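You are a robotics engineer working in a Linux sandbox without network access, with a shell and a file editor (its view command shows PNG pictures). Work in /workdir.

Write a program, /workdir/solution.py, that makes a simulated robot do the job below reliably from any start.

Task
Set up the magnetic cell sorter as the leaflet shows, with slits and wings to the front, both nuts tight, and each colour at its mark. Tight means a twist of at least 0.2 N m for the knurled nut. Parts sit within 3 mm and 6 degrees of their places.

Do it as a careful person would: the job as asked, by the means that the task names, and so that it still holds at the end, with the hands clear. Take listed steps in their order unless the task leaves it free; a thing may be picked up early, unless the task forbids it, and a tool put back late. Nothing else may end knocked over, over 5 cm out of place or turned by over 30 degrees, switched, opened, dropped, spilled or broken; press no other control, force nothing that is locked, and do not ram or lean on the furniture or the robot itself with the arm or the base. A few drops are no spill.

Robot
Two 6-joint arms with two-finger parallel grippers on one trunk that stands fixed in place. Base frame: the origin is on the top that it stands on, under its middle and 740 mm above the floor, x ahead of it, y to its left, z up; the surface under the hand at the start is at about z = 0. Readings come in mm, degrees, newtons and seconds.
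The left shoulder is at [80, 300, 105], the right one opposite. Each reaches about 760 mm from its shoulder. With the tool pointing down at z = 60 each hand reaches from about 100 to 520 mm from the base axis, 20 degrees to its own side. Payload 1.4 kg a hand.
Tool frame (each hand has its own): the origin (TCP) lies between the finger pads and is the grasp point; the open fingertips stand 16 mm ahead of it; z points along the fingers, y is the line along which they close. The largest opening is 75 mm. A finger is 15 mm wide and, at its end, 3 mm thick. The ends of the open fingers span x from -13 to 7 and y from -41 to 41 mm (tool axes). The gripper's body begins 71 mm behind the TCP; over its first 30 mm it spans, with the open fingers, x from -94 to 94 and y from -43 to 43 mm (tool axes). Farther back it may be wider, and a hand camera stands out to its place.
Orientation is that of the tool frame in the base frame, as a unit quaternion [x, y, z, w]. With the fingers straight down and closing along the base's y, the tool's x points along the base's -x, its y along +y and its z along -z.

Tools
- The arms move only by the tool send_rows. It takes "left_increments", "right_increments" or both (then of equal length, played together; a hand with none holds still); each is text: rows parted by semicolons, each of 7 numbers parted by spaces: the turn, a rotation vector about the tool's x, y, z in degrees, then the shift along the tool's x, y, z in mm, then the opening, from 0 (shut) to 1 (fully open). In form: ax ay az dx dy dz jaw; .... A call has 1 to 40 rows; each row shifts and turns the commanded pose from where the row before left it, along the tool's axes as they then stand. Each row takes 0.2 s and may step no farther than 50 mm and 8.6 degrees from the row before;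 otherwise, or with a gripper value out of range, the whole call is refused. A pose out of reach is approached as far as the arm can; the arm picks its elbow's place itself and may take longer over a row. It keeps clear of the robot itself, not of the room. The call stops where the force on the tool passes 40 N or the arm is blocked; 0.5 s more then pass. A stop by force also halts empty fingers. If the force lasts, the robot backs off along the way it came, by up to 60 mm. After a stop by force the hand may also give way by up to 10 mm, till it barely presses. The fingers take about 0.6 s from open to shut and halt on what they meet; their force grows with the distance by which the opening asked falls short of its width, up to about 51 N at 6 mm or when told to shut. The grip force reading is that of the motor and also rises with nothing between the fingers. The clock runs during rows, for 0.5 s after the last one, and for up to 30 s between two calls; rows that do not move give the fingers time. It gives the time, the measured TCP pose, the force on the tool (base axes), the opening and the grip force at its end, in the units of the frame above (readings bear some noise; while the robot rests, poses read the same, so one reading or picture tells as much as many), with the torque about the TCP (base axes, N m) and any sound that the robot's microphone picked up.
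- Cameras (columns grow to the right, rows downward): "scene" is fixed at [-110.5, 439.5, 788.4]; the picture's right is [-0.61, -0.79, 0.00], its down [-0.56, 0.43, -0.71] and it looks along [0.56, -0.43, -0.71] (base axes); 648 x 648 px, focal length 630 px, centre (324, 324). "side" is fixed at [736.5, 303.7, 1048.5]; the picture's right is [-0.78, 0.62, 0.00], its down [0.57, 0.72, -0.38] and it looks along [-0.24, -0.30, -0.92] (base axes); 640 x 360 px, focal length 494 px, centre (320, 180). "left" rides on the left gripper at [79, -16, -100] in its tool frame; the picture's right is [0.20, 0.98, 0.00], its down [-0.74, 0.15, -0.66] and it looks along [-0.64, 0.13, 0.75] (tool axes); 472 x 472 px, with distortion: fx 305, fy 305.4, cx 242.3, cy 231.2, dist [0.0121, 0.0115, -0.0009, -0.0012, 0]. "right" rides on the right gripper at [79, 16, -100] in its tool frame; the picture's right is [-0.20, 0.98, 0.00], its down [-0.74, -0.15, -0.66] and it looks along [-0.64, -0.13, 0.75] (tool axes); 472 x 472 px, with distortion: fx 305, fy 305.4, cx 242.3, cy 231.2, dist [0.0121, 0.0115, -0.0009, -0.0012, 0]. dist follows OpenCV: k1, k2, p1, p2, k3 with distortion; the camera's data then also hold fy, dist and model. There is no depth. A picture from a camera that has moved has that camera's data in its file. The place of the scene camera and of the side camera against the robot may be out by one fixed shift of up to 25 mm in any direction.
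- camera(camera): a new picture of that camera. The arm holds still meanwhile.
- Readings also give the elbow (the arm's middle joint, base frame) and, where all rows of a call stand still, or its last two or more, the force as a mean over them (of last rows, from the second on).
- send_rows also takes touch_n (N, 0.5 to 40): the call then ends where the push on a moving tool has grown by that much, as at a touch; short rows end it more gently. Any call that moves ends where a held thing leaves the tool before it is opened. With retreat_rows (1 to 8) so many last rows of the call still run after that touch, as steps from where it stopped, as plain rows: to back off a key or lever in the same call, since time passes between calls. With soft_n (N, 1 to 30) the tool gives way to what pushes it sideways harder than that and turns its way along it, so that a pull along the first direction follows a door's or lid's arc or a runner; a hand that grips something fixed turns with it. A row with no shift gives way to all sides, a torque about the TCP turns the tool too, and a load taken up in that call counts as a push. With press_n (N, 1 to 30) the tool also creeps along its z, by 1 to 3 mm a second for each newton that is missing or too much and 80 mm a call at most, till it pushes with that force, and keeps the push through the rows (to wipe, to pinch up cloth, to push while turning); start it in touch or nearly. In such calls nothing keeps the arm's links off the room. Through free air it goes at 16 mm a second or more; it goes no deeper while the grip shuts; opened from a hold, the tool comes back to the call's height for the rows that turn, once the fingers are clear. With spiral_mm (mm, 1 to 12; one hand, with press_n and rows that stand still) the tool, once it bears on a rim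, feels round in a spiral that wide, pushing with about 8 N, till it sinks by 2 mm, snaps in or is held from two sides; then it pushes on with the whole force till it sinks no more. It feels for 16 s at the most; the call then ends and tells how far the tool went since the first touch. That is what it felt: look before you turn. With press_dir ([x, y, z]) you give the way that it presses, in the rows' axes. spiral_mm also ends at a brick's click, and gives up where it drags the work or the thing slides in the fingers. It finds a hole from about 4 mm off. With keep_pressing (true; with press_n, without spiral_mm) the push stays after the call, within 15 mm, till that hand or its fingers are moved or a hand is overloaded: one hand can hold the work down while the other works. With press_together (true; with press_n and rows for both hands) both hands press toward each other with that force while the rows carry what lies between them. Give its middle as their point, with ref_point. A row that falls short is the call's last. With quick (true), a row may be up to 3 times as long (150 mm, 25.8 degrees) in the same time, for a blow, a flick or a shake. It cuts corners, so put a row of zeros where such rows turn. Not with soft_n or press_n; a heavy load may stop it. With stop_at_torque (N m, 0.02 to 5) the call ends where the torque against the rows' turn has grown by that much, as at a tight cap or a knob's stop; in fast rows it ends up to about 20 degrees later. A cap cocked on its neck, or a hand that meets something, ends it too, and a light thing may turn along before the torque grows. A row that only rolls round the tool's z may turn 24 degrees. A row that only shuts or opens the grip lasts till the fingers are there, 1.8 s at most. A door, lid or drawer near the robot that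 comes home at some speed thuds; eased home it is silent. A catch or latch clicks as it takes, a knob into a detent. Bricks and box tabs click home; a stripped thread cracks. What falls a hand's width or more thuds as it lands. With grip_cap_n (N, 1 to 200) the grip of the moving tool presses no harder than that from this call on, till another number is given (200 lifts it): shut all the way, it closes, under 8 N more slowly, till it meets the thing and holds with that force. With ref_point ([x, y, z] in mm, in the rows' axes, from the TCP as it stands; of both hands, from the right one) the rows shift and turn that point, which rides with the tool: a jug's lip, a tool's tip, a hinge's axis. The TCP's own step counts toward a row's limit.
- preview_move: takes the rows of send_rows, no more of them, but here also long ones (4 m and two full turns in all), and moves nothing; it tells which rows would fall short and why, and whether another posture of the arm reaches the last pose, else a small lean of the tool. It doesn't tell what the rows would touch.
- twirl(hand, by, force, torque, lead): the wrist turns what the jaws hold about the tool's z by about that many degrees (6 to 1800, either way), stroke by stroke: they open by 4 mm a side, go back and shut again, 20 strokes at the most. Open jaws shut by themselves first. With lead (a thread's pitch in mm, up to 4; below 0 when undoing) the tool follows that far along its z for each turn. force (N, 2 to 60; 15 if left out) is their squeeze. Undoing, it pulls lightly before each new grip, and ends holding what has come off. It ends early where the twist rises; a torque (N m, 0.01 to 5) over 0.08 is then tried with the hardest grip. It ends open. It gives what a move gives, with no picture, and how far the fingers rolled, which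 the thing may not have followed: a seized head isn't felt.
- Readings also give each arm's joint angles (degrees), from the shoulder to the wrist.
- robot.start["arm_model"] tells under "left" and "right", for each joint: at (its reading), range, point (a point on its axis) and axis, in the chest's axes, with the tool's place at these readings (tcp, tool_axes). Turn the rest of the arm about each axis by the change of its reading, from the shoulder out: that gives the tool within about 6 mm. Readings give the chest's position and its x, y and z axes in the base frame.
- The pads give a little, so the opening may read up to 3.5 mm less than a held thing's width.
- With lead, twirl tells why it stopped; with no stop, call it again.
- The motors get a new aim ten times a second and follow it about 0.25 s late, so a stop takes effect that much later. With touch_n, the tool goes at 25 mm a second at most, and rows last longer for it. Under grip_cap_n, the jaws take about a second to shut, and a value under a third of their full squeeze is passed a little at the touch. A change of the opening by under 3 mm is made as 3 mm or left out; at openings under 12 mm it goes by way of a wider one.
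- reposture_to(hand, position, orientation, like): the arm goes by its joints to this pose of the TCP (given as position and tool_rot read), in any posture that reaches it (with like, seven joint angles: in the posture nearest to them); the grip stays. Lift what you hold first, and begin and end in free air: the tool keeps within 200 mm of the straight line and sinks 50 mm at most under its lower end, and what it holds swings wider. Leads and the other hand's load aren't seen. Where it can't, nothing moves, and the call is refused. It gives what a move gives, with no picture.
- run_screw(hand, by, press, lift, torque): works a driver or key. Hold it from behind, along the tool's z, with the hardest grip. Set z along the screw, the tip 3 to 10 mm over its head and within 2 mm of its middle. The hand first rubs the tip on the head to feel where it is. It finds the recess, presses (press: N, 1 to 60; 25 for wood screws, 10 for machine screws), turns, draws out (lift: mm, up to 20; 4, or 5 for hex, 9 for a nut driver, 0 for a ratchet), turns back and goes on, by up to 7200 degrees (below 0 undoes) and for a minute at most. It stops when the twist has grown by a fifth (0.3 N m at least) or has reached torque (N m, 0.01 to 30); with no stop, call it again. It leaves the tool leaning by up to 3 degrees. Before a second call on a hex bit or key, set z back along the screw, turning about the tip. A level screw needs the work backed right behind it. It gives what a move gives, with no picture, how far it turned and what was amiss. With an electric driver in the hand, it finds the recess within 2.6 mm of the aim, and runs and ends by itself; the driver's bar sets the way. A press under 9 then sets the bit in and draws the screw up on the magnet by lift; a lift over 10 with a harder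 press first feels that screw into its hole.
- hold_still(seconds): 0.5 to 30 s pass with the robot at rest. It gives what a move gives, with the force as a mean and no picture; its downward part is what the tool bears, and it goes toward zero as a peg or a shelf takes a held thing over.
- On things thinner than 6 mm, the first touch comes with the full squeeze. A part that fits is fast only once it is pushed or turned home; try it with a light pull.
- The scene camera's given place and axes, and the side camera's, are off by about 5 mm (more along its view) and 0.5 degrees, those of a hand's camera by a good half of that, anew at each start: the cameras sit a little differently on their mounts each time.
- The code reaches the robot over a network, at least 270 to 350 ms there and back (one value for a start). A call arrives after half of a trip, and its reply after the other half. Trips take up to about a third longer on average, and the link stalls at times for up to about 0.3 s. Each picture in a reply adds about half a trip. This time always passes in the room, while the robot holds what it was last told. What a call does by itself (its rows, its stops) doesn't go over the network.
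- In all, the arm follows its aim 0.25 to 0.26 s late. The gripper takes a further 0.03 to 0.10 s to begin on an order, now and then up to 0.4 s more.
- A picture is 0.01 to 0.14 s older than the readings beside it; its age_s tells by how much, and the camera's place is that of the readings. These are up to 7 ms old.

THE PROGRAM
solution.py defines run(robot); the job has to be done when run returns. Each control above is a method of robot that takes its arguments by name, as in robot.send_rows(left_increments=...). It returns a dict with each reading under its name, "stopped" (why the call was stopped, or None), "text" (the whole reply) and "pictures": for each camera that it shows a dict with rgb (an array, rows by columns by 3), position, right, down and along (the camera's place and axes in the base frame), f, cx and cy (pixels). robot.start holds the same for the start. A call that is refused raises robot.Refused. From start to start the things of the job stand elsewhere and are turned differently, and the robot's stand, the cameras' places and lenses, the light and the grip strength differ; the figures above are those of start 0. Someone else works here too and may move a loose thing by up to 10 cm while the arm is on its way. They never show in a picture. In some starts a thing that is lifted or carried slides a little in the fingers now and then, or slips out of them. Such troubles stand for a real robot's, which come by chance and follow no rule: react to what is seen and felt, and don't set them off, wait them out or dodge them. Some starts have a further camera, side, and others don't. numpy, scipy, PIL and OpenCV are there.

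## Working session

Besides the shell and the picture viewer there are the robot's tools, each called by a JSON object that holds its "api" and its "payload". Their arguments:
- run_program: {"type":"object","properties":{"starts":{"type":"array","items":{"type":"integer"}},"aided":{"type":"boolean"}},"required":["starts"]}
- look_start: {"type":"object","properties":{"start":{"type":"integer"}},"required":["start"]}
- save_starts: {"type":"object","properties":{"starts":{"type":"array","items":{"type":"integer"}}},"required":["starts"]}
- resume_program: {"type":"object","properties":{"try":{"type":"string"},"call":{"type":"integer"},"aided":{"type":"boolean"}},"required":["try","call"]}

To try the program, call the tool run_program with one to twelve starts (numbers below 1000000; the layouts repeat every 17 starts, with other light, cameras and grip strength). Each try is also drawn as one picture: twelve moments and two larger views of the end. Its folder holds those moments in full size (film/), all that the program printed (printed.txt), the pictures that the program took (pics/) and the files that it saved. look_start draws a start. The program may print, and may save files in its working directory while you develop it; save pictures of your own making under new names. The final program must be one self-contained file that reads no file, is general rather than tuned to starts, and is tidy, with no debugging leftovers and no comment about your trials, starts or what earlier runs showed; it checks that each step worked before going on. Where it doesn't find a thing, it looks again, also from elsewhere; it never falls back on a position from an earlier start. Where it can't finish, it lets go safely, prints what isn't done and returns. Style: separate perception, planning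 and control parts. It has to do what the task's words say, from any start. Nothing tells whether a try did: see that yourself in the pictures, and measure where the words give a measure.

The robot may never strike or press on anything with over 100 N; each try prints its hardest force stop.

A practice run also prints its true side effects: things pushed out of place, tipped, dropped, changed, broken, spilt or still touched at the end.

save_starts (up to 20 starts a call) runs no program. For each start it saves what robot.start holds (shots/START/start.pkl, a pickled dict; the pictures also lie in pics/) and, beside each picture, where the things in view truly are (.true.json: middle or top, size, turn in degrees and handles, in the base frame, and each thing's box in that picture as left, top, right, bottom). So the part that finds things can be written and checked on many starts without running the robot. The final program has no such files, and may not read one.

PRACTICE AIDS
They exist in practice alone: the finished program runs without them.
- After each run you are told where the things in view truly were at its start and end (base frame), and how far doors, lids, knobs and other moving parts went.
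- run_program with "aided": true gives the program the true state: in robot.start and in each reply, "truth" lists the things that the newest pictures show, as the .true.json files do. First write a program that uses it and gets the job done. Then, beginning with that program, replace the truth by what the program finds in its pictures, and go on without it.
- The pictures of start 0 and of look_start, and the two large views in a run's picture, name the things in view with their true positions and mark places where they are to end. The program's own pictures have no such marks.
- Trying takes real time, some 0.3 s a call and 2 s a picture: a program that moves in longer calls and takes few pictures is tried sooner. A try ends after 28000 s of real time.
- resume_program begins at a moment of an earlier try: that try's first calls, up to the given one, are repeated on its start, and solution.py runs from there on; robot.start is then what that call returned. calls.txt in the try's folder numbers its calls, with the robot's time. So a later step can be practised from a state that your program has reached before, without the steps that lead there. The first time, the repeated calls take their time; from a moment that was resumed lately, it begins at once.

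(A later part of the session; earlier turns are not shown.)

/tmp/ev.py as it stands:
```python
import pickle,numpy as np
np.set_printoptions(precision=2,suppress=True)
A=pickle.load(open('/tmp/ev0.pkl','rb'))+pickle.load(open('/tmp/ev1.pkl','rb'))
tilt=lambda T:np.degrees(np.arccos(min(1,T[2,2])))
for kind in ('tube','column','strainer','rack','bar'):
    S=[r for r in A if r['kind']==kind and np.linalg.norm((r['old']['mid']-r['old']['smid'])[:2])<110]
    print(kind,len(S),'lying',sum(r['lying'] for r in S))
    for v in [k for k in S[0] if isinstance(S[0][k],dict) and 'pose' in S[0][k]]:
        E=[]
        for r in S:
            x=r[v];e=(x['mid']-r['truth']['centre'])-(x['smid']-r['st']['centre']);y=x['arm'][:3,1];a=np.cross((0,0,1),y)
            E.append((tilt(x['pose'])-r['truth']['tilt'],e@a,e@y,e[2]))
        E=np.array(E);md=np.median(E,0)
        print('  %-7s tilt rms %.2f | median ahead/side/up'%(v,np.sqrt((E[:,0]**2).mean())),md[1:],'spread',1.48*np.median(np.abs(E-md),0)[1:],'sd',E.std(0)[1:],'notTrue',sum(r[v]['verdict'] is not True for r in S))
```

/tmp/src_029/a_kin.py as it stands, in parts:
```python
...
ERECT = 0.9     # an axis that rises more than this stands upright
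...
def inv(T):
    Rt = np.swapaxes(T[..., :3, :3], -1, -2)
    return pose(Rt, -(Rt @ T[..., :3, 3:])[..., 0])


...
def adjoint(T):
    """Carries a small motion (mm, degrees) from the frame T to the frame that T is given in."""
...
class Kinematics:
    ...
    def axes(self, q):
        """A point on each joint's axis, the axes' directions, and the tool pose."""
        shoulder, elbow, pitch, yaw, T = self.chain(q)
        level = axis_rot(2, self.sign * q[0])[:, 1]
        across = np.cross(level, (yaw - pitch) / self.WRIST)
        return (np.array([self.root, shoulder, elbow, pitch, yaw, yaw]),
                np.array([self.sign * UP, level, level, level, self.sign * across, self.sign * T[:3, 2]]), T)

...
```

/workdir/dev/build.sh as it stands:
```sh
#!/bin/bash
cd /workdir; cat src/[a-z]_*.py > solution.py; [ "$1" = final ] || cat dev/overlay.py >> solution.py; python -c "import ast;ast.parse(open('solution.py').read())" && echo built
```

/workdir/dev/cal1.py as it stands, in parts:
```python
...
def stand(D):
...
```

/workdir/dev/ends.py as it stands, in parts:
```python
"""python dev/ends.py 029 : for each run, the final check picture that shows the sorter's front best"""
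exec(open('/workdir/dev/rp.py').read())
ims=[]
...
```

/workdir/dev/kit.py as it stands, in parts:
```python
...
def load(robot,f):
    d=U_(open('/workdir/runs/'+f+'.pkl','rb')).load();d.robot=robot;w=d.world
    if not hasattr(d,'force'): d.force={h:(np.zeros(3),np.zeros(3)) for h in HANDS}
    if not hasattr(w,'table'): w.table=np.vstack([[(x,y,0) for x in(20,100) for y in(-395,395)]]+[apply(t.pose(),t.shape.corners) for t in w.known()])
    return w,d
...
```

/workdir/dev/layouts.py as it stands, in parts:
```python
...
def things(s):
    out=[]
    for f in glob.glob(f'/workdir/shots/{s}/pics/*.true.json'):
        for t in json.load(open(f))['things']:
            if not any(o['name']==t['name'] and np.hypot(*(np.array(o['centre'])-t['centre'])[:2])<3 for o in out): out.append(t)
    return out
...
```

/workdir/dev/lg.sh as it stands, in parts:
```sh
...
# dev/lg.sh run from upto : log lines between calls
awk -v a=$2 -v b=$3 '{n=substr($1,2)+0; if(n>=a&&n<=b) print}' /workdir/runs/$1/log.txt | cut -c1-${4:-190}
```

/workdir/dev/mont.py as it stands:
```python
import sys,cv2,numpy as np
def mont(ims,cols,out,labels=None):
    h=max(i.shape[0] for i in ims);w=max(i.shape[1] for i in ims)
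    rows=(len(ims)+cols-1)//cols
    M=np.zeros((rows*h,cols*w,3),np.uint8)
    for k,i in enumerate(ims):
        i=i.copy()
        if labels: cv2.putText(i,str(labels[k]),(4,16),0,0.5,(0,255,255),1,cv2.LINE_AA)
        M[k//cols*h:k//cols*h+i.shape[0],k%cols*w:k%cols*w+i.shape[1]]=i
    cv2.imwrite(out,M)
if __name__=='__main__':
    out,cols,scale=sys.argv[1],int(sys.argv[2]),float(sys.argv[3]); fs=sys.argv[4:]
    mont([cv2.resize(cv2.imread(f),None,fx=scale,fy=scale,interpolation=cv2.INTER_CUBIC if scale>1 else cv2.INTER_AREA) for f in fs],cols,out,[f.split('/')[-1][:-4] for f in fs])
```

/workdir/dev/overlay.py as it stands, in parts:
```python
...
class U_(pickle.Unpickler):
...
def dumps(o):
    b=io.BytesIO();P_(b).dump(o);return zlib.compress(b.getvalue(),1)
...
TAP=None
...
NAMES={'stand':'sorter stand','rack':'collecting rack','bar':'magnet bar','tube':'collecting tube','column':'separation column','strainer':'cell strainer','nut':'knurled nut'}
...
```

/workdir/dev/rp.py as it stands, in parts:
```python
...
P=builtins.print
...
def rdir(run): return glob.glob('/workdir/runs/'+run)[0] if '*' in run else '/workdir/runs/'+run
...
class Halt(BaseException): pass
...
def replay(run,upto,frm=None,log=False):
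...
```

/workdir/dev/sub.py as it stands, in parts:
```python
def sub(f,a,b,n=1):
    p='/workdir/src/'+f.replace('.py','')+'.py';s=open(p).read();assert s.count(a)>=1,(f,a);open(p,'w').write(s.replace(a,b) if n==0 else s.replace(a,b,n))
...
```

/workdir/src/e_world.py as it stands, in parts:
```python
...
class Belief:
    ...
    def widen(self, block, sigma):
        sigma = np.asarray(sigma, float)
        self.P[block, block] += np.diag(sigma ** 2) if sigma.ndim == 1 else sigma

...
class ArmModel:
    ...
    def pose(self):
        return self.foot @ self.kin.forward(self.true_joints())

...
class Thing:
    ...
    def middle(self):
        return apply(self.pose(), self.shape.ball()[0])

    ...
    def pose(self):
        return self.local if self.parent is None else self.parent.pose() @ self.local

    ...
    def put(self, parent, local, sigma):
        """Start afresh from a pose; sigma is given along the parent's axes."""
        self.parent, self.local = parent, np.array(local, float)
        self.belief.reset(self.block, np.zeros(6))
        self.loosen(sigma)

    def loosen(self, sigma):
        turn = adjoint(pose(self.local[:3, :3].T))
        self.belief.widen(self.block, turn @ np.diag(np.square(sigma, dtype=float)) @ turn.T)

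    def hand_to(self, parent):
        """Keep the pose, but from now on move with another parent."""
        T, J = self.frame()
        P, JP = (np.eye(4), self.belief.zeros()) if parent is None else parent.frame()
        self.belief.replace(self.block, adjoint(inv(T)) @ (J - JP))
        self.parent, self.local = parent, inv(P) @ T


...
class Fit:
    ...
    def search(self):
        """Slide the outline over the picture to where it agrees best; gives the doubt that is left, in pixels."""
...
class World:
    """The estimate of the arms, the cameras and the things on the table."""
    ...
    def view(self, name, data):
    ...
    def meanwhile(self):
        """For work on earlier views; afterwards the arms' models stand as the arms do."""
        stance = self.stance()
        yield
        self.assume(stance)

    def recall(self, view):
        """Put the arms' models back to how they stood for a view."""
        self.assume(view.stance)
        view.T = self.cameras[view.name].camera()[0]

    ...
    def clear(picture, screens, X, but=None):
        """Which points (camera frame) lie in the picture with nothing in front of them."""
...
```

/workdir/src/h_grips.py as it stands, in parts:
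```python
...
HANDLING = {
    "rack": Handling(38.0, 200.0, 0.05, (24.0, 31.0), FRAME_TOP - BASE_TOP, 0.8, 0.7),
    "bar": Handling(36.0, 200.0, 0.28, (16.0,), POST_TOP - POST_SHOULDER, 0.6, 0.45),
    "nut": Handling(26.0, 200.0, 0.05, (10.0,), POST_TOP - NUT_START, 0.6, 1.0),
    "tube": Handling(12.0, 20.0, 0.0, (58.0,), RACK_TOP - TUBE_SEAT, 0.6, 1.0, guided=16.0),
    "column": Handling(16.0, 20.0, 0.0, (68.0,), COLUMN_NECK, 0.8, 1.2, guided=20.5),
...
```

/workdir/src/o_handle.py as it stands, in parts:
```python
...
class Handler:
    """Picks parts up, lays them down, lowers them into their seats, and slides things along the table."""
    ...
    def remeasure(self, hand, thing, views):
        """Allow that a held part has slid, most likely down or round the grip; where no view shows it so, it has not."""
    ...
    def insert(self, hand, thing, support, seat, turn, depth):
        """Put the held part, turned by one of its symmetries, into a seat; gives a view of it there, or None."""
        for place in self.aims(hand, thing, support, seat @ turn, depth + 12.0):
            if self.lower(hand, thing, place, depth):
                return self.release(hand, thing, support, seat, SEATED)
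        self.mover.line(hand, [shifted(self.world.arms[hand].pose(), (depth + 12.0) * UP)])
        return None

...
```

```bash
cd /workdir && cat > /tmp/sw8.py <<'EOF'
import os;os.environ['SRC']='/tmp/src_029'
exec(open('/workdir/dev/rp.py').read())
import re,io,contextlib
runs=sorted(os.path.basename(p) for p in glob.glob('/workdir/runs/029_*'))[int(sys.argv[1])::2]
ALL=[];MEM={}
_obs=World.observe
def rem(w,u,views,SLID):
    belief, back, up = w.belief, adjoint(inv(u.local)), u.parent.pose()[2, :3]
    slid, before = np.diag(np.square(SLID)), belief.P.copy()
    slid[:3, :3] += np.outer(3.0 * up, 3.0 * up)
    belief.widen(u.block, back @ slid @ back.T)
    with w.meanwhile(): seen = [_obs(w,view, [u])[u] for view in views]
    if not any(seen): belief.P = before
    return seen[0]
def obs(s,view,things):
    t=[x for x in s.things if x.parent in s.arms.values()]
    if t and len(things)>1:
        t=t[0]
        if t.parent is s.arms.get(view.name):
            MEM.setdefault('start',t.local);MEM['own']=view
        elif TAP.n==N and 'own' in MEM:
            T=TAP.truth;T=T['things'] if isinstance(T,dict) else T
            c=[x for x in T if x['name']==NAMES[t.kind]];st=[x for x in T if x['name']==NAMES['stand']]
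            if c and st:
                c=min(c,key=lambda x:np.linalg.norm(t.middle()-x['centre']));blob=dumps(s);rec=dict(kind=t.kind,run=run,n=N,truth=c,st=st[0],lying=0)
                for name in ('own','look','look+ifnot','old','side','both1.5'):
                    w=U_(io.BytesIO(zlib.decompress(blob))).load();u=w.things[s.things.index(t)]
                    u.put(u.parent,MEM['start'],(1.0,0.35,1.0,0.35,0.5,0.35))
                    with w.meanwhile(): v=_obs(w,MEM['own'],[u])[u]
                    if name!='own': v=_obs(w,view,w.things)[u]
                    if name=='old': v=rem(w,u,[view,MEM['own']],Handler.SLID)
                    if name=='both1.5': v=rem(w,u,[view,MEM['own']],(1.0, 0.2, 1.0, 0.3, 1.5, 0.3))
                    if name=='side' or (name=='look+ifnot' and not v): v=rem(w,u,[view],Handler.SLID)
                    w.recall(view)
                    rec[name]=dict(pose=u.pose(),mid=u.middle(),smid=w.stand.middle(),stand=w.stand.pose(),arm=u.parent.pose(),verdict=v)
                ALL.append(rec)
            raise Halt()
    return _obs(s,view,things)
World.observe=obs
for run in runs:
    lines=open(rdir(run)+'/log.txt').read().split('\n');hand=None
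    for i,l in enumerate(lines):
        m=re.search(r'grasp (\w+) (column|\w+ tube|\w+ strainer)',l)
        if m: hand=m[1];g=int(l[1:].split()[0])
        if hand and i>1 and 'lower False' in lines[i-2] and 'look '+hand in lines[i-1] and 'look' in l and 'look '+hand not in l:
            N=int(l[1:].split()[0]);MEM.clear()
            with contextlib.redirect_stdout(io.StringIO()): replay(run,N)
            hand=None
        if re.search(r'grasp \w+ (bar|rack|nut)',l): hand=None
pickle.dump(ALL,open('/tmp/ev%s.pkl'%sys.argv[1],'wb'))
EOF
(OMP_NUM_THREADS=1 python /tmp/sw8.py 0 > /tmp/sw_a.txt 2>&1 &) ; OMP_NUM_THREADS=1 python /tmp/sw8.py 1; sleep 15; cat /tmp/sw_a.txt; sed -i "s/    print(kind,len(S)/    if not S: continue\n    print(kind,len(S)/" /tmp/ev.py; python /tmp/ev.py
```

```text
tube 5 lying 0
  own     tilt rms 0.44 | median ahead/side/up [ 0.04 -0.26 -0.76] spread [0.4  0.44 0.61] sd [0.72 0.72 0.62] notTrue 0
  look    tilt rms 0.41 | median ahead/side/up [ 0.83 -0.22 -0.52] spread [0.16 0.41 0.52] sd [0.6  1.04 0.58] notTrue 0
  look+ifnot tilt rms 0.41 | median ahead/side/up [ 0.83 -0.22 -0.52] spread [0.16 0.41 0.52] sd [0.6  1.04 0.58] notTrue 0
  old     tilt rms 0.56 | median ahead/side/up [ 0.55 -0.18 -0.36] spread [0.26 0.6  0.64] sd [0.55 1.05 0.59] notTrue 0
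  side    tilt rms 0.33 | median ahead/side/up [ 0.79 -0.08 -0.34] spread [0.1  0.65 0.63] sd [0.53 1.02 0.64] notTrue 0
  both1.5 tilt rms 0.30 | median ahead/side/up [ 0.65 -0.19 -0.39] spread [0.25 0.59 0.62] sd [0.56 1.05 0.59] notTrue 0
column 12 lying 0
  own     tilt rms 0.54 | median ahead/side/up [-0.04 -0.29 -0.7 ] spread [1.46 0.43 0.99] sd [1.42 0.39 1.62] notTrue 0
  look    tilt rms 0.41 | median ahead/side/up [ 0.25 -0.16 -0.51] spread [0.69 0.38 0.61] sd [0.67 0.41 1.22] notTrue 0
  look+ifnot tilt rms 0.41 | median ahead/side/up [ 0.25 -0.16 -0.51] spread [0.69 0.38 0.61] sd [0.67 0.41 1.22] notTrue 0
  old     tilt rms 0.58 | median ahead/side/up [ 0.33 -0.16 -0.43] spread [0.92 0.32 0.68] sd [0.75 0.42 0.55] notTrue 0
  side    tilt rms 0.47 | median ahead/side/up [ 0.32 -0.14 -0.48] spread [0.74 0.32 0.57] sd [0.65 0.43 0.44] notTrue 0
  both1.5 tilt rms 0.57 | median ahead/side/up [ 0.33 -0.16 -0.43] spread [0.92 0.33 0.67] sd [0.75 0.42 0.54] notTrue 0
```

```bash
cd /workdir && cat > /tmp/e3.py <<'EOF'
import sys; sys.path.insert(0,'dev')
from sub import sub,cut
sub('h_grips','''    guided: float = 0.0     # from how high over its seat it slides home by itself
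''','''    guided: float = 0.0     # from how high over its seat it slides home by itself
    swivel: float = 1.5     # by how many degrees it may turn in the fingers
''')
sub('h_grips','guided=20.5)','guided=20.5, swivel=0.4)')
sub('h_grips','guided=16.0)','guided=16.0, swivel=0.5)')
sub('h_grips','1.2, 7.0),','1.2, push=7.0, swivel=0.6),')
sub('o_handle','''    IN_HAND, SLID = (0.9, 0.3, 0.9, 0.4, 1.5, 0.4), (1.0, 0.2, 1.0, 0.3, 4.0, 0.3)
''','''    SLID = (1.0, 0.2, 1.0, 0.3, 4.0, 0.3)
''')
sub('o_handle','''        thing.origin = thing.parent, thing.local
        thing.hand_to(arm)
''','''        thing.origin, stood = (thing.parent, thing.local), thing.pose()[2, 2] > ERECT
        thing.hand_to(arm)
''')
sub('o_handle','''- R @ point), self.IN_HAND)''','''- R @ point), in_hand(handling.swivel if stood else 1.5))''')
sub('o_handle','''thing.loosen(0.5 * np.array(self.IN_HAND))''','''thing.loosen(0.5 * in_hand(HANDLING[thing.kind].swivel))''')
sub('o_handle','''        self.remeasure(hand, thing, sides + [view])
        if sides:
''','''        if sides:
            self.remeasure(hand, thing, sides)
''')
sub('e_world','''def levelled(''','''def in_hand(swivel):
    """The doubt about a thing between the fingers, along the tool's axes."""
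    return np.array([0.9, 0.3, 0.9, 0.4, swivel, 0.4])


def levelled(''')
EOF
python /tmp/e3.py; grep -n "IN_HAND" src/*.py dev/dry.py; grep -n "def second_opinion" -A9 src/o_handle.py; cat dev/dryall.sh
```

```text
93:    def second_opinion(self, hand, thing, view):
94-        """Have the other hand's camera look from the side at the held part and what lies under it."""
95-        foot = thing.pose()[:3, 3]
96-        sides = list(self.scout.round_about(foot, 200.0, 1, thing.shape.ball()[1], [unit(foot - view.T[:3, 3])]))
97-        if sides:
98-            self.remeasure(hand, thing, sides)
99-            self.mover.rest(other_than(hand))
100-
101-    def unload(self, hand):
102-        self.drive.force[hand], self.world.arms[hand].load = self.NO_FORCE, 0.0
#!/bin/bash
# dry-run layouts on two cores; short report
cd /workdir; export OMP_NUM_THREADS=1
printf "%s\n" "$@" | xargs -P 2 -I{} sh -c 'timeout 280 python -u dev/dry.py {} > /tmp/dry{}.txt 2>&1'
for s in "$@"; do echo "--- $s"; grep -v "^    [lr]\|^Taking\|^Tightening" /tmp/dry$s.txt | uniq -c | sed 's/^ *1 //' | head -30; done
```

```bash
cd /workdir && dev/dryall.sh 0 3 | tail -30; dev/build.sh; rm -rf /tmp/src_031; cp -r src /tmp/src_031; cat > /tmp/chk.py <<'EOF'
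exec(open('/workdir/dev/rp.py').read())
J=replay('029_start64',640,611,log=True)
EOF
OMP_NUM_THREADS=1 python /tmp/chk.py | cut -c1-170
```

```text
--- 0
Drawing the rack nearer.
Drawing the nut nearer.
Moving the stand.
Laying the bar down for another grip.
   stroke right 136.0 tilt 47
Laying the nut down for another grip.
   stroke left 136.0 tilt 40
      4 Trouble: no strainer can be brought to its seat.
   !! room -4.6
Laying the yellow strainer down for another grip.
The sorter is set up.
== layout 0 robot time 1093 cpu 51
--- 3
Drawing the bar nearer.
Drawing the nut nearer.
Setting the orange strainer aside.
      2 Moving the stand.
Laying the rack down for another grip.
Laying the bar down for another grip.
   stroke right 128.0 tilt 40
   stroke right 136.0 tilt 35
The sorter is set up.
== layout 3 robot time 1063 cpu 27
built
[610 0s] >> Taking the column.
[610 0s]  grasp right column (288 -395 52) tilt 30 grip (-3 -0 72) q (-11 -5 121 63 120 84)
[612 1200s]   look right seen 7 missed [] | column True err(-2 5 0) yaw -0 stand None err(-3 3 -0) yaw -0
[614 1205s]   shut 15.8
[618 1215s]   look right seen 10 missed [] | column True err(-6 2 1) yaw -0 stand True err(-3 3 -0) yaw -0 (33.9 0.2 62.2)
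diverged at 626 send_rows camera
```

{"api": "run_program", "payload": {"starts": [80,81,82,83,84,85,86,87,88,89,90,91]}}

```text
start 80: the program ran to its end; ended at 1954 s after 964 calls; force stops 0; side effects: none; picture: runs/031_start80/film.png
truly, at the start (base frame, mm): sorter stand middle [555.0, 165.0, 77.0], turned 137.0 degrees; collecting rack middle [675.0, -157.0, 18.0], turned 177.0 degrees; magnet bar middle [695.0, -13.0, 15.0], turned 177.0 degrees; collecting tube middle [290.0, 195.0, 42.0], turned 168.0 degrees; separation column middle [259.0, 19.0, 52.0], turned 175.0 degrees; cell strainer middle [358.0, -107.0, 14.0], turned 172.0 degrees; collecting tube middle [376.0, 176.0, 42.0], turned 168.0 degrees; separation column middle [215.0, 22.0, 52.0], turned 175.0 degrees; cell strainer middle [478.0, -86.0, 14.0], turned -94.0 degrees; collecting tube middle [247.0, 204.0, 42.0], turned 168.0 degrees; separation column middle [172.0, 26.0, 52.0], turned 175.0 degrees; cell strainer middle [426.0, 14.0, 14.0], turned -101.0 degrees; collecting tube middle [333.0, 185.0, 42.0], turned 168.0 degrees; separation column middle [128.0, 29.0, 52.0], turned 175.0 degrees; cell strainer middle [397.0, -156.0, 14.0], turned -40.0 degrees; knurled nut middle [742.0, -81.0, 8.0], turned 160.0 degrees
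truly, at the end (base frame, mm): sorter stand middle [414.0, 61.0, 77.0], turned -128.0 degrees; collecting rack middle [412.0, 63.0, 31.0], turned -128.0 degrees; magnet bar middle [414.0, 61.0, 127.0], turned -128.0 degrees; collecting tube middle [449.0, 110.0, 56.0], turned 127.0 degrees; separation column middle [420.0, 82.0, 144.0], turned -127.0 degrees; cell strainer middle [449.0, 109.0, 193.0], turned 149.0 degrees; collecting tube middle [424.0, 78.0, 56.0], turned 142.0 degrees; separation column middle [445.0, 113.0, 144.0], turned -128.0 degrees; cell strainer middle [424.0, 79.0, 193.0], turned -72.0 degrees; collecting tube middle [400.0, 47.0, 56.0], turned 81.0 degrees; separation column middle [371.0, 18.0, 144.0], turned -128.0 degrees; cell strainer middle [401.0, 47.0, 193.0], turned -139.0 degrees; collecting tube middle [375.0, 15.0, 56.0], turned 84.0 degrees; separation column middle [396.0, 50.0, 144.0], turned -128.0 degrees; cell strainer middle [375.0, 15.0, 193.0], turned -34.0 degrees; knurled nut middle [362.0, -23.0, 150.0], turned 54.0 degrees
[280] Trouble: the rack is not where it was expected.
[421] Trouble: the nut is not where it was expected.
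[964] The sorter is set up.
calls 964 time 1954 cpu 144

start 81: the program ran to its end; ended at 4298 s after 2152 calls; force stops 0; side effects: none; picture: runs/031_start81/film.png
truly, at the start (base frame, mm): sorter stand middle [359.0, -177.0, 77.0], turned -7.0 degrees; collecting rack middle [102.0, -144.0, 18.0], turned -22.0 degrees; magnet bar middle [163.0, 85.0, 15.0], turned -150.0 degrees; collecting tube middle [201.0, -493.0, 42.0], turned -68.0 degrees; separation column middle [296.0, -354.0, 52.0], turned -96.0 degrees; cell strainer middle [415.0, -322.0, 14.0], turned -68.0 degrees; collecting tube middle [168.0, -411.0, 42.0], turned -68.0 degrees; separation column middle [291.0, -397.0, 52.0], turned -96.0 degrees; cell strainer middle [80.0, -584.0, 14.0], turned 86.0 degrees; collecting tube middle [217.0, -534.0, 42.0], turned -68.0 degrees; separation column middle [287.0, -441.0, 52.0], turned -96.0 degrees; cell strainer middle [519.0, -317.0, 14.0], turned 61.0 degrees; collecting tube middle [184.0, -452.0, 42.0], turned -68.0 degrees; separation column middle [282.0, -485.0, 52.0], turned -96.0 degrees; cell strainer middle [457.0, -472.0, 14.0], turned 73.0 degrees; knurled nut middle [360.0, 65.0, 8.0], turned -89.0 degrees
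truly, at the end (base frame, mm): sorter stand middle [313.0, -108.0, 77.0], turned -116.0 degrees; collecting rack middle [311.0, -108.0, 31.0], turned 64.0 degrees; magnet bar middle [313.0, -108.0, 127.0], turned -116.0 degrees; collecting tube middle [337.0, -53.0, 56.0], turned 55.0 degrees; separation column middle [298.0, -349.0, 52.0], turned -95.0 degrees; cell strainer middle [415.0, -322.0, 14.0], turned -68.0 degrees; collecting tube middle [319.0, -90.0, 56.0], turned -96.0 degrees; separation column middle [293.0, -393.0, 52.0], turned -96.0 degrees; cell strainer middle [80.0, -584.0, 14.0], turned 86.0 degrees; collecting tube middle [302.0, -126.0, 56.0], turned 25.0 degrees; separation column middle [288.0, -435.0, 52.0], turned -96.0 degrees; cell strainer middle [519.0, -317.0, 14.0], turned 61.0 degrees; collecting tube middle [284.0, -162.0, 56.0], turned 85.0 degrees; separation column middle [283.0, -480.0, 52.0], turned -96.0 degrees; cell strainer middle [457.0, -472.0, 14.0], turned 73.0 degrees; knurled nut middle [280.0, -201.0, 150.0], turned -101.0 degrees
[124] The tube holder does not show.
[266] The column does not show.
[371] The column does not show.
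[527] The column does not show.
[629] The column does not show.
[1499] Trouble: the column does not go into its seat.
[1500] Putting the column back.
[1573] Trouble: the column does not go into its seat.
[1574] Putting the column back.
[1640] Trouble: out of reach.
[1690] Trouble: out of reach.
[1745] Trouble: the column does not go into its seat.
[1746] Putting the column back.
[1809] Trouble: the column does not go into its seat.
[1810] Putting the column back.
[1875] Trouble: the column does not go into its seat.
[1876] Putting the column back.
[1944] Trouble: the column does not go into its seat.
[1945] Putting the column back.
[2006] Trouble: the column does not go into its seat.
[2007] Putting the column back.
[2074] Trouble: the column does not go into its seat.
[2075] Putting the column back.
[2137] Giving up: the column does not go into its seat.
[2152] Not done: column 3, column 4, column 1, column 2, strainer 1, strainer 2, strainer 3, strainer 4.
calls 2152 time 4298 cpu 254

start 82: the program ran to its end; ended at 1659 s after 888 calls; force stops 0; side effects: none; picture: runs/031_start82/film.png
truly, at the start (base frame, mm): sorter stand middle [457.0, -168.0, 77.0], turned -94.0 degrees; collecting rack middle [783.0, 50.0, 18.0], turned 159.0 degrees; magnet bar middle [543.0, 153.0, 15.0], turned -40.0 degrees; collecting tube middle [197.0, 186.0, 42.0], turned 143.0 degrees; separation column middle [349.0, -11.0, 52.0], turned 172.0 degrees; cell strainer middle [344.0, -90.0, 14.0], turned -27.0 degrees; collecting tube middle [267.0, 133.0, 42.0], turned 143.0 degrees; separation column middle [306.0, -5.0, 52.0], turned 172.0 degrees; cell strainer middle [156.0, 43.0, 14.0], turned 37.0 degrees; collecting tube middle [162.0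, 213.0, 42.0], turned 143.0 degrees; separation column middle [262.0, 1.0, 52.0], turned 172.0 degrees; cell strainer middle [157.0, 302.0, 14.0], turned 27.0 degrees; collecting tube middle [232.0, 159.0, 42.0], turned 143.0 degrees; separation column middle [218.0, 7.0, 52.0], turned 172.0 degrees; cell strainer middle [384.0, 73.0, 14.0], turned -144.0 degrees; knurled nut middle [702.0, -95.0, 8.0], turned 161.0 degrees
truly, at the end (base frame, mm): sorter stand middle [420.0, -248.0, 77.0], turned -165.0 degrees; collecting rack middle [419.0, -246.0, 31.0], turned 15.0 degrees; magnet bar middle [419.0, -248.0, 127.0], turned -165.0 degrees; collecting tube middle [476.0, -231.0, 56.0], turned 90.0 degrees; separation column middle [437.0, -234.0, 144.0], turned -165.0 degrees; cell strainer middle [477.0, -229.0, 193.0], turned -43.0 degrees; collecting tube middle [438.0, -241.0, 56.0], turned 89.0 degrees; separation column middle [476.0, -224.0, 144.0], turned -165.0 degrees; cell strainer middle [439.0, -239.0, 193.0], turned -9.0 degrees; collecting tube middle [399.0, -251.0, 56.0], turned 43.0 degrees; separation column middle [359.0, -254.0, 144.0], turned -166.0 degrees; cell strainer middle [400.0, -250.0, 193.0], turned -167.0 degrees; collecting tube middle [360.0, -262.0, 56.0], turned 60.0 degrees; separation column middle [398.0, -245.0, 144.0], turned -165.0 degrees; cell strainer middle [360.0, -259.0, 193.0], turned -174.0 degrees; knurled nut middle [517.0, -233.0, 150.0], turned 145.0 degrees
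[305] Trouble: stopped in row 6 (right hand): the held thing left the tool; the commanded pose is now the measured one.
[888] The sorter is set up.
calls 888 time 1658 cpu 57

start 83: the program ran to its end; ended at 1654 s after 854 calls; force stops 0; side effects: none; picture: runs/031_start83/film.png
truly, at the start (base frame, mm): sorter stand middle [398.0, -68.0, 77.0], turned 179.0 degrees; collecting rack middle [520.0, 94.0, 18.0], turned 102.0 degrees; magnet bar middle [726.0, -11.0, 15.0], turned -168.0 degrees; collecting tube middle [195.0, 161.0, 42.0], turned -168.0 degrees; separation column middle [231.0, 4.0, 52.0], turned -176.0 degrees; cell strainer middle [9.0, -114.0, 14.0], turned 162.0 degrees; collecting tube middle [281.0, 180.0, 42.0], turned -168.0 degrees; separation column middle [187.0, 2.0, 52.0], turned -176.0 degrees; cell strainer middle [208.0, 66.0, 14.0], turned 0.0 degrees; collecting tube middle [152.0, 152.0, 42.0], turned -168.0 degrees; separation column middle [143.0, -1.0, 52.0], turned -176.0 degrees; cell strainer middle [393.0, 134.0, 14.0], turned 130.0 degrees; collecting tube middle [238.0, 170.0, 42.0], turned -168.0 degrees; separation column middle [99.0, -4.0, 52.0], turned -176.0 degrees; cell strainer middle [191.0, -185.0, 14.0], turned 11.0 degrees; knurled nut middle [678.0, -129.0, 8.0], turned 165.0 degrees
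truly, at the end (base frame, mm): sorter stand middle [344.0, -152.0, 77.0], turned -135.0 degrees; collecting rack middle [342.0, -150.0, 31.0], turned -135.0 degrees; magnet bar middle [344.0, -152.0, 127.0], turned -135.0 degrees; collecting tube middle [384.0, -108.0, 56.0], turned -126.0 degrees; separation column middle [381.0, -104.0, 144.0], turned -135.0 degrees; cell strainer middle [384.0, -107.0, 193.0], turned 29.0 degrees; collecting tube middle [357.0, -136.0, 56.0], turned 120.0 degrees; separation column middle [353.0, -132.0, 144.0], turned -135.0 degrees; cell strainer middle [357.0, -136.0, 193.0], turned -60.0 degrees; collecting tube middle [328.0, -164.0, 56.0], turned 165.0 degrees; separation column middle [295.0, -188.0, 144.0], turned -135.0 degrees; cell strainer middle [328.0, -164.0, 193.0], turned 115.0 degrees; collecting tube middle [300.0, -193.0, 56.0], turned 116.0 degrees; separation column middle [324.0, -160.0, 144.0], turned -135.0 degrees; cell strainer middle [299.0, -191.0, 193.0], turned 90.0 degrees; knurled nut middle [282.0, -229.0, 150.0], turned -123.0 degrees
[91] Trouble: the rack is not where it was expected.
[854] The sorter is set up.
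calls 854 time 1654 cpu 60

start 84: the program ran to its end; ended at 1782 s after 939 calls; force stops 0; side effects: none; picture: runs/031_start84/film.png
truly, at the start (base frame, mm): sorter stand middle [499.0, 66.0, 77.0], turned -77.0 degrees; collecting rack middle [744.0, 140.0, 18.0], turned -173.0 degrees; magnet bar middle [762.0, 20.0, 15.0], turned 0.0 degrees; collecting tube middle [225.0, 85.0, 42.0], turned 167.0 degrees; separation column middle [296.0, -15.0, 52.0], turned 173.0 degrees; cell strainer middle [189.0, 202.0, 14.0], turned 31.0 degrees; collecting tube middle [310.0, 66.0, 42.0], turned 167.0 degrees; separation column middle [252.0, -9.0, 52.0], turned 173.0 degrees; cell strainer middle [97.0, 32.0, 14.0], turned -17.0 degrees; collecting tube middle [182.0, 95.0, 42.0], turned 167.0 degrees; separation column middle [208.0, -3.0, 52.0], turned 173.0 degrees; cell strainer middle [292.0, -179.0, 14.0], turned 147.0 degrees; collecting tube middle [267.0, 76.0, 42.0], turned 167.0 degrees; separation column middle [165.0, 3.0, 52.0], turned 173.0 degrees; cell strainer middle [242.0, 268.0, 14.0], turned -3.0 degrees; knurled nut middle [767.0, -35.0, 8.0], turned -166.0 degrees
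truly, at the end (base frame, mm): sorter stand middle [425.0, -75.0, 77.0], turned -125.0 degrees; collecting rack middle [424.0, -74.0, 31.0], turned -125.0 degrees; magnet bar middle [426.0, -75.0, 127.0], turned -125.0 degrees; collecting tube middle [459.0, -25.0, 56.0], turned 130.0 degrees; separation column middle [430.0, -54.0, 144.0], turned -126.0 degrees; cell strainer middle [458.0, -23.0, 193.0], turned -34.0 degrees; collecting tube middle [436.0, -57.0, 56.0], turned 130.0 degrees; separation column middle [408.0, -87.0, 144.0], turned -125.0 degrees; cell strainer middle [434.0, -57.0, 193.0], turned 97.0 degrees; collecting tube middle [412.0, -90.0, 56.0], turned 145.0 degrees; separation column middle [385.0, -118.0, 144.0], turned -125.0 degrees; cell strainer middle [413.0, -90.0, 193.0], turned -173.0 degrees; collecting tube middle [389.0, -123.0, 56.0], turned 145.0 degrees; separation column middle [454.0, -20.0, 144.0], turned -126.0 degrees; cell strainer middle [389.0, -121.0, 193.0], turned -52.0 degrees; knurled nut middle [378.0, -161.0, 150.0], turned -142.0 degrees
[939] The sorter is set up.
calls 939 time 1781 cpu 60

start 85: the program ran to its end; ended at 1525 s after 805 calls; force stops 0; side effects: none; picture: runs/031_start85/film.png
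truly, at the start (base frame, mm): sorter stand middle [425.0, 128.0, 77.0], turned -73.0 degrees; collecting rack middle [677.0, 92.0, 18.0], turned -120.0 degrees; magnet bar middle [551.0, -29.0, 15.0], turned 91.0 degrees; collecting tube middle [166.0, 109.0, 42.0], turned 172.0 degrees; separation column middle [242.0, 34.0, 52.0], turned -163.0 degrees; cell strainer middle [262.0, 232.0, 14.0], turned -66.0 degrees; collecting tube middle [253.0, 96.0, 42.0], turned 172.0 degrees; separation column middle [200.0, 21.0, 52.0], turned -163.0 degrees; cell strainer middle [442.0, -107.0, 14.0], turned -176.0 degrees; collecting tube middle [122.0, 115.0, 42.0], turned 172.0 degrees; separation column middle [158.0, 9.0, 52.0], turned -163.0 degrees; cell strainer middle [334.0, -90.0, 14.0], turned -155.0 degrees; collecting tube middle [209.0, 102.0, 42.0], turned 172.0 degrees; separation column middle [116.0, -4.0, 52.0], turned -163.0 degrees; cell strainer middle [65.0, -173.0, 11.0], turned 142.0 degrees; knurled nut middle [701.0, -124.0, 8.0], turned -166.0 degrees
truly, at the end (base frame, mm): sorter stand middle [372.0, 97.0, 77.0], turned -103.0 degrees; collecting rack middle [370.0, 97.0, 31.0], turned -102.0 degrees; magnet bar middle [373.0, 96.0, 127.0], turned -103.0 degrees; collecting tube middle [383.0, 156.0, 56.0], turned 138.0 degrees; separation column middle [351.0, 39.0, 144.0], turned -102.0 degrees; cell strainer middle [384.0, 155.0, 193.0], turned -124.0 degrees; collecting tube middle [375.0, 116.0, 56.0], turned 173.0 degrees; separation column middle [361.0, 78.0, 144.0], turned -103.0 degrees; cell strainer middle [375.0, 116.0, 193.0], turned 171.0 degrees; collecting tube middle [366.0, 78.0, 56.0], turned 168.0 degrees;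 separation column middle [370.0, 117.0, 144.0], turned -102.0 degrees; cell strainer middle [367.0, 77.0, 193.0], turned 178.0 degrees; collecting tube middle [357.0, 38.0, 56.0], turned 107.0 degrees; separation column middle [378.0, 156.0, 144.0], turned -102.0 degrees; cell strainer middle [356.0, 38.0, 193.0], turned -67.0 degrees; knurled nut middle [404.0, 190.0, 150.0], turned -19.0 degrees
[805] The sorter is set up.
calls 805 time 1525 cpu 53

start 86: the program ran to its end; ended at 1701 s after 908 calls; force stops 0; side effects: none; picture: runs/031_start86/film.png
truly, at the start (base frame, mm): sorter stand middle [443.0, -132.0, 77.0], turned -109.0 degrees; collecting rack middle [567.0, 125.0, 18.0], turned 97.0 degrees; magnet bar middle [728.0, 93.0, 15.0], turned -148.0 degrees; collecting tube middle [254.0, 142.0, 42.0], turned -178.0 degrees; separation column middle [307.0, 47.0, 52.0], turned -173.0 degrees; cell strainer middle [270.0, -222.0, 14.0], turned 14.0 degrees; collecting tube middle [341.0, 145.0, 42.0], turned -178.0 degrees; separation column middle [264.0, 41.0, 52.0], turned -173.0 degrees; cell strainer middle [206.0, -153.0, 14.0], turned -179.0 degrees; collecting tube middle [210.0, 140.0, 42.0], turned -178.0 degrees; separation column middle [220.0, 36.0, 52.0], turned -173.0 degrees; cell strainer middle [401.0, 119.0, 14.0], turned 152.0 degrees; collecting tube middle [298.0, 144.0, 42.0], turned -178.0 degrees; separation column middle [176.0, 31.0, 52.0], turned -173.0 degrees; cell strainer middle [187.0, -27.0, 11.0], turned 8.0 degrees; knurled nut middle [712.0, -92.0, 8.0], turned 161.0 degrees
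truly, at the end (base frame, mm): sorter stand middle [442.0, -201.0, 77.0], turned -172.0 degrees; collecting rack middle [442.0, -199.0, 31.0], turned -172.0 degrees; magnet bar middle [442.0, -201.0, 127.0], turned -172.0 degrees; collecting tube middle [502.0, -191.0, 56.0], turned 173.0 degrees; separation column middle [460.0, -189.0, 144.0], turned -172.0 degrees; cell strainer middle [501.0, -189.0, 193.0], turned -39.0 degrees; collecting tube middle [462.0, -196.0, 56.0], turned 83.0 degrees; separation column middle [500.0, -184.0, 144.0], turned -172.0 degrees; cell strainer middle [461.0, -194.0, 193.0], turned 70.0 degrees; collecting tube middle [423.0, -202.0, 56.0], turned 142.0 degrees; separation column middle [421.0, -196.0, 144.0], turned -173.0 degrees; cell strainer middle [422.0, -201.0, 193.0], turned 159.0 degrees; collecting tube middle [383.0, -208.0, 56.0], turned -172.0 degrees; separation column middle [382.0, -202.0, 144.0], turned -171.0 degrees; cell strainer middle [383.0, -207.0, 193.0], turned 174.0 degrees; knurled nut middle [347.0, -226.0, 150.0], turned 110.0 degrees
[908] The sorter is set up.
calls 908 time 1701 cpu 56

start 87: the program ran to its end; ended at 1808 s after 983 calls; force stops 0; side effects: so strainers was pushed out of place; picture: runs/031_start87/film.png
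truly, at the start (base frame, mm): sorter stand middle [502.0, -35.0, 77.0], turned -179.0 degrees; collecting rack middle [543.0, 123.0, 18.0], turned -146.0 degrees; magnet bar middle [761.0, 150.0, 15.0], turned -89.0 degrees; collecting tube middle [304.0, 101.0, 42.0], turned 166.0 degrees; separation column middle [312.0, -5.0, 52.0], turned 177.0 degrees; cell strainer middle [169.0, 97.0, 14.0], turned -30.0 degrees; collecting tube middle [390.0, 80.0, 42.0], turned 166.0 degrees; separation column middle [268.0, -3.0, 52.0], turned 177.0 degrees; cell strainer middle [112.0, 91.0, 14.0], turned 105.0 degrees; collecting tube middle [261.0, 111.0, 42.0], turned 166.0 degrees; separation column middle [225.0, -1.0, 52.0], turned 177.0 degrees; cell strainer middle [262.0, 207.0, 14.0], turned 102.0 degrees; collecting tube middle [347.0, 90.0, 42.0], turned 166.0 degrees; separation column middle [181.0, 2.0, 52.0], turned 177.0 degrees; cell strainer middle [548.0, -153.0, 14.0], turned 95.0 degrees; knurled nut middle [659.0, -99.0, 8.0], turned 165.0 degrees
truly, at the end (base frame, mm): sorter stand middle [351.0, -124.0, 77.0], turned -142.0 degrees; collecting rack middle [350.0, -122.0, 31.0], turned 38.0 degrees; magnet bar middle [351.0, -124.0, 127.0], turned -142.0 degrees; collecting tube middle [396.0, -86.0, 56.0], turned -157.0 degrees; separation column middle [362.0, -105.0, 144.0], turned -143.0 degrees; cell strainer middle [397.0, -84.0, 193.0], turned -67.0 degrees; collecting tube middle [365.0, -110.0, 56.0], turned 113.0 degrees; separation column middle [393.0, -80.0, 144.0], turned -142.0 degrees; cell strainer middle [365.0, -109.0, 193.0], turned 37.0 degrees; collecting tube middle [334.0, -135.0, 56.0], turned 173.0 degrees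; separation column middle [330.0, -129.0, 144.0], turned -142.0 degrees; cell strainer middle [334.0, -133.0, 193.0], turned 81.0 degrees; collecting tube middle [303.0, -160.0, 56.0], turned 155.0 degrees; separation column middle [299.0, -154.0, 144.0], turned -141.0 degrees; cell strainer middle [302.0, -159.0, 193.0], turned 133.0 degrees; knurled nut middle [280.0, -192.0, 150.0], turned -159.0 degrees
[66] Trouble: the yellow strainer is not where it was expected.
[197] Trouble: out of reach.
[983] The sorter is set up.
calls 983 time 1808 cpu 90

start 88: the program ran to its end; ended at 1921 s after 1048 calls; force stops 0; side effects: none; picture: runs/031_start88/film.png
truly, at the start (base frame, mm): sorter stand middle [509.0, -5.0, 77.0], turned 85.0 degrees; collecting rack middle [519.0, 256.0, 18.0], turned 178.0 degrees; magnet bar middle [765.0, 37.0, 15.0], turned 175.0 degrees; collecting tube middle [313.0, 86.0, 42.0], turned -178.0 degrees; separation column middle [286.0, 10.0, 52.0], turned -170.0 degrees; cell strainer middle [76.0, -50.0, 14.0], turned 39.0 degrees; collecting tube middle [401.0, 89.0, 42.0], turned -178.0 degrees; separation column middle [243.0, 2.0, 52.0], turned -170.0 degrees; cell strainer middle [403.0, -138.0, 14.0], turned 84.0 degrees; collecting tube middle [270.0, 85.0, 42.0], turned -178.0 degrees; separation column middle [200.0, -6.0, 52.0], turned -170.0 degrees; cell strainer middle [189.0, 135.0, 14.0], turned -46.0 degrees; collecting tube middle [357.0, 88.0, 42.0], turned -178.0 degrees; separation column middle [156.0, -14.0, 52.0], turned -170.0 degrees; cell strainer middle [376.0, 162.0, 14.0], turned 117.0 degrees; knurled nut middle [637.0, -36.0, 8.0], turned -171.0 degrees
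truly, at the end (base frame, mm): sorter stand middle [349.0, -295.0, 77.0], turned 178.0 degrees; collecting rack middle [349.0, -292.0, 31.0], turned -2.0 degrees; magnet bar middle [350.0, -295.0, 127.0], turned 178.0 degrees; collecting tube middle [409.0, -294.0, 56.0], turned 73.0 degrees; separation column middle [370.0, -288.0, 144.0], turned 178.0 degrees; cell strainer middle [410.0, -295.0, 193.0], turned -98.0 degrees; collecting tube middle [369.0, -292.0, 56.0], turned 73.0 degrees; separation column middle [410.0, -289.0, 144.0], turned 179.0 degrees; cell strainer middle [370.0, -294.0, 193.0], turned 52.0 degrees; collecting tube middle [329.0, -291.0, 56.0], turned 149.0 degrees; separation column middle [330.0, -285.0, 144.0], turned 178.0 degrees; cell strainer middle [330.0, -291.0, 193.0], turned -109.0 degrees; collecting tube middle [288.0, -290.0, 56.0], turned 113.0 degrees; separation column middle [290.0, -285.0, 144.0], turned 178.0 degrees; cell strainer middle [290.0, -290.0, 193.0], turned 73.0 degrees; knurled nut middle [447.0, -309.0, 150.0], turned 79.0 degrees
[1048] The sorter is set up.
calls 1048 time 1921 cpu 72

start 89: the program ran to its end; ended at 2310 s after 1244 calls; force stops 0; side effects: none; picture: runs/031_start89/film.png
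truly, at the start (base frame, mm): sorter stand middle [494.0, -195.0, 77.0], turned 104.0 degrees; collecting rack middle [563.0, 10.0, 18.0], turned -154.0 degrees; magnet bar middle [777.0, 50.0, 15.0], turned -121.0 degrees; collecting tube middle [222.0, 90.0, 42.0], turned -177.0 degrees; separation column middle [321.0, 25.0, 52.0], turned -176.0 degrees; cell strainer middle [283.0, 275.0, 14.0], turned -173.0 degrees; collecting tube middle [310.0, 96.0, 42.0], turned -177.0 degrees; separation column middle [277.0, 22.0, 52.0], turned -176.0 degrees; cell strainer middle [214.0, -228.0, 14.0], turned -81.0 degrees; collecting tube middle [178.0, 88.0, 42.0], turned -177.0 degrees; separation column middle [233.0, 19.0, 52.0], turned -176.0 degrees; cell strainer middle [287.0, -164.0, 14.0], turned 80.0 degrees; collecting tube middle [266.0, 93.0, 42.0], turned -177.0 degrees; separation column middle [189.0, 16.0, 52.0], turned -176.0 degrees; cell strainer middle [440.0, 177.0, 14.0], turned -149.0 degrees; knurled nut middle [781.0, -91.0, 8.0], turned -66.0 degrees
truly, at the end (base frame, mm): sorter stand middle [423.0, -303.0, 77.0], turned 172.0 degrees; collecting rack middle [423.0, -301.0, 31.0], turned 172.0 degrees; magnet bar middle [423.0, -304.0, 127.0], turned 171.0 degrees; collecting tube middle [482.0, -310.0, 56.0], turned 83.0 degrees; separation column middle [444.0, -298.0, 144.0], turned 172.0 degrees; cell strainer middle [483.0, -309.0, 193.0], turned 135.0 degrees; collecting tube middle [443.0, -304.0, 56.0], turned 112.0 degrees; separation column middle [484.0, -304.0, 144.0], turned 171.0 degrees; cell strainer middle [443.0, -303.0, 193.0], turned -15.0 degrees; collecting tube middle [403.0, -298.0, 56.0], turned 158.0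 degrees; separation column middle [405.0, -292.0, 144.0], turned 172.0 degrees; cell strainer middle [404.0, -297.0, 193.0], turned 87.0 degrees; collecting tube middle [364.0, -293.0, 56.0], turned 116.0 degrees; separation column middle [365.0, -287.0, 144.0], turned 172.0 degrees; cell strainer middle [365.0, -292.0, 193.0], turned 159.0 degrees; knurled nut middle [325.0, -300.0, 150.0], turned -30.0 degrees
[96] Trouble: the bar is not where it was expected.
[374] Trouble: the rack does not go into its seat.
[375] Putting the rack back.
[1244] The sorter is set up.
calls 1244 time 2309 cpu 71

start 90: the program ran to its end; ended at 1977 s after 1029 calls; force stops 0; side effects: none; picture: runs/031_start90/film.png
truly, at the start (base frame, mm): sorter stand middle [499.0, 155.0, 77.0], turned 115.0 degrees; collecting rack middle [447.0, -124.0, 18.0], turned -153.0 degrees; magnet bar middle [791.0, 61.0, 15.0], turned -80.0 degrees; collecting tube middle [255.0, 74.0, 42.0], turned -170.0 degrees; separation column middle [251.0, -1.0, 52.0], turned -180.0 degrees; cell strainer middle [366.0, -39.0, 14.0], turned 96.0 degrees; collecting tube middle [341.0, 90.0, 42.0], turned -170.0 degrees; separation column middle [207.0, -1.0, 52.0], turned -180.0 degrees; cell strainer middle [356.0, 146.0, 14.0], turned 127.0 degrees; collecting tube middle [211.0, 66.0, 42.0], turned -170.0 degrees; separation column middle [163.0, -1.0, 52.0], turned -180.0 degrees; cell strainer middle [489.0, -39.0, 14.0], turned 5.0 degrees; collecting tube middle [298.0, 82.0, 42.0], turned -170.0 degrees; separation column middle [119.0, -1.0, 52.0], turned -180.0 degrees; cell strainer middle [207.0, 182.0, 14.0], turned 164.0 degrees; knurled nut middle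 [751.0, -144.0, 8.0], turned -170.0 degrees
truly, at the end (base frame, mm): sorter stand middle [401.0, 176.0, 77.0], turned 156.0 degrees; collecting rack middle [403.0, 178.0, 31.0], turned 156.0 degrees; magnet bar middle [401.0, 175.0, 127.0], turned 156.0 degrees; collecting tube middle [458.0, 153.0, 56.0], turned -129.0 degrees; separation column middle [459.0, 158.0, 144.0], turned 157.0 degrees; cell strainer middle [457.0, 153.0, 193.0], turned 89.0 degrees; collecting tube middle [421.0, 170.0, 56.0], turned 172.0 degrees; separation column middle [423.0, 174.0, 144.0], turned 156.0 degrees; cell strainer middle [421.0, 169.0, 193.0], turned 179.0 degrees; collecting tube middle [384.0, 185.0, 56.0], turned -129.0 degrees; separation column middle [350.0, 207.0, 144.0], turned 156.0 degrees; cell strainer middle [385.0, 186.0, 193.0], turned 26.0 degrees; collecting tube middle [347.0, 202.0, 56.0], turned -127.0 degrees; separation column middle [386.0, 191.0, 144.0], turned 157.0 degrees; cell strainer middle [348.0, 202.0, 193.0], turned 111.0 degrees; knurled nut middle [308.0, 206.0, 150.0], turned -151.0 degrees
[932] Trouble: the fingers met 0 mm in place of 22 mm.
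[1029] The sorter is set up.
calls 1029 time 1976 cpu 71

start 91: the program ran to its end; ended at 1929 s after 1108 calls; force stops 0; side effects: none; picture: runs/031_start91/film.png
truly, at the start (base frame, mm): sorter stand middle [429.0, -162.0, 77.0], turned -101.0 degrees; collecting rack middle [589.0, 159.0, 18.0], turned -73.0 degrees; magnet bar middle [642.0, -14.0, 15.0], turned -179.0 degrees; collecting tube middle [182.0, 98.0, 42.0], turned 176.0 degrees; separation column middle [277.0, 22.0, 52.0], turned 176.0 degrees; cell strainer middle [445.0, 144.0, 14.0], turned 178.0 degrees; collecting tube middle [270.0, 92.0, 42.0], turned 176.0 degrees; separation column middle [234.0, 25.0, 52.0], turned 176.0 degrees; collecting tube middle [138.0, 101.0, 42.0], turned 176.0 degrees; separation column middle [190.0, 28.0, 52.0], turned 176.0 degrees; cell strainer middle [398.0, 164.0, 14.0], turned 99.0 degrees; collecting tube middle [226.0, 95.0, 42.0], turned 176.0 degrees; separation column middle [146.0, 32.0, 52.0], turned 176.0 degrees; cell strainer middle [401.0, 114.0, 14.0], turned 60.0 degrees; knurled nut middle [762.0, -93.0, 8.0], turned 172.0 degrees; knurled nut middle [633.0, -91.0, 8.0], turned 128.0 degrees
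truly, at the end (base frame, mm): sorter stand middle [368.0, -293.0, 77.0], turned -165.0 degrees; collecting rack middle [367.0, -290.0, 31.0], turned -165.0 degrees; magnet bar middle [368.0, -293.0, 127.0], turned -165.0 degrees; collecting tube middle [424.0, -275.0, 56.0], turned 90.0 degrees; separation column middle [386.0, -280.0, 144.0], turned -165.0 degrees; cell strainer middle [427.0, -275.0, 193.0], turned 118.0 degrees; collecting tube middle [386.0, -285.0, 56.0], turned 58.0 degrees; separation column middle [425.0, -270.0, 144.0], turned -164.0 degrees; cell strainer middle [388.0, -285.0, 193.0], turned 82.0 degrees; collecting tube middle [347.0, -296.0, 56.0], turned 90.0 degrees; separation column middle [347.0, -290.0, 144.0], turned -164.0 degrees; cell strainer middle [349.0, -295.0, 193.0], turned 39.0 degrees; collecting tube middle [309.0, -305.0, 56.0], turned 126.0 degrees; separation column middle [308.0, -300.0, 144.0], turned -165.0 degrees; cell strainer middle [310.0, -305.0, 193.0], turned -15.0 degrees; knurled nut middle [276.0, -328.0, 150.0], turned 152.0 degrees
[45] Trouble: stopped in row 19 (left hand): the arm was blocked; the commanded pose is now the measured one.
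[331] Trouble: stopped in row 6 (right hand): the held thing left the tool; the commanded pose is now the measured one.
[1027] Trouble: the orange strainer is not where it was expected.
[1108] The sorter is set up.
calls 1108 time 1928 cpu 67
```

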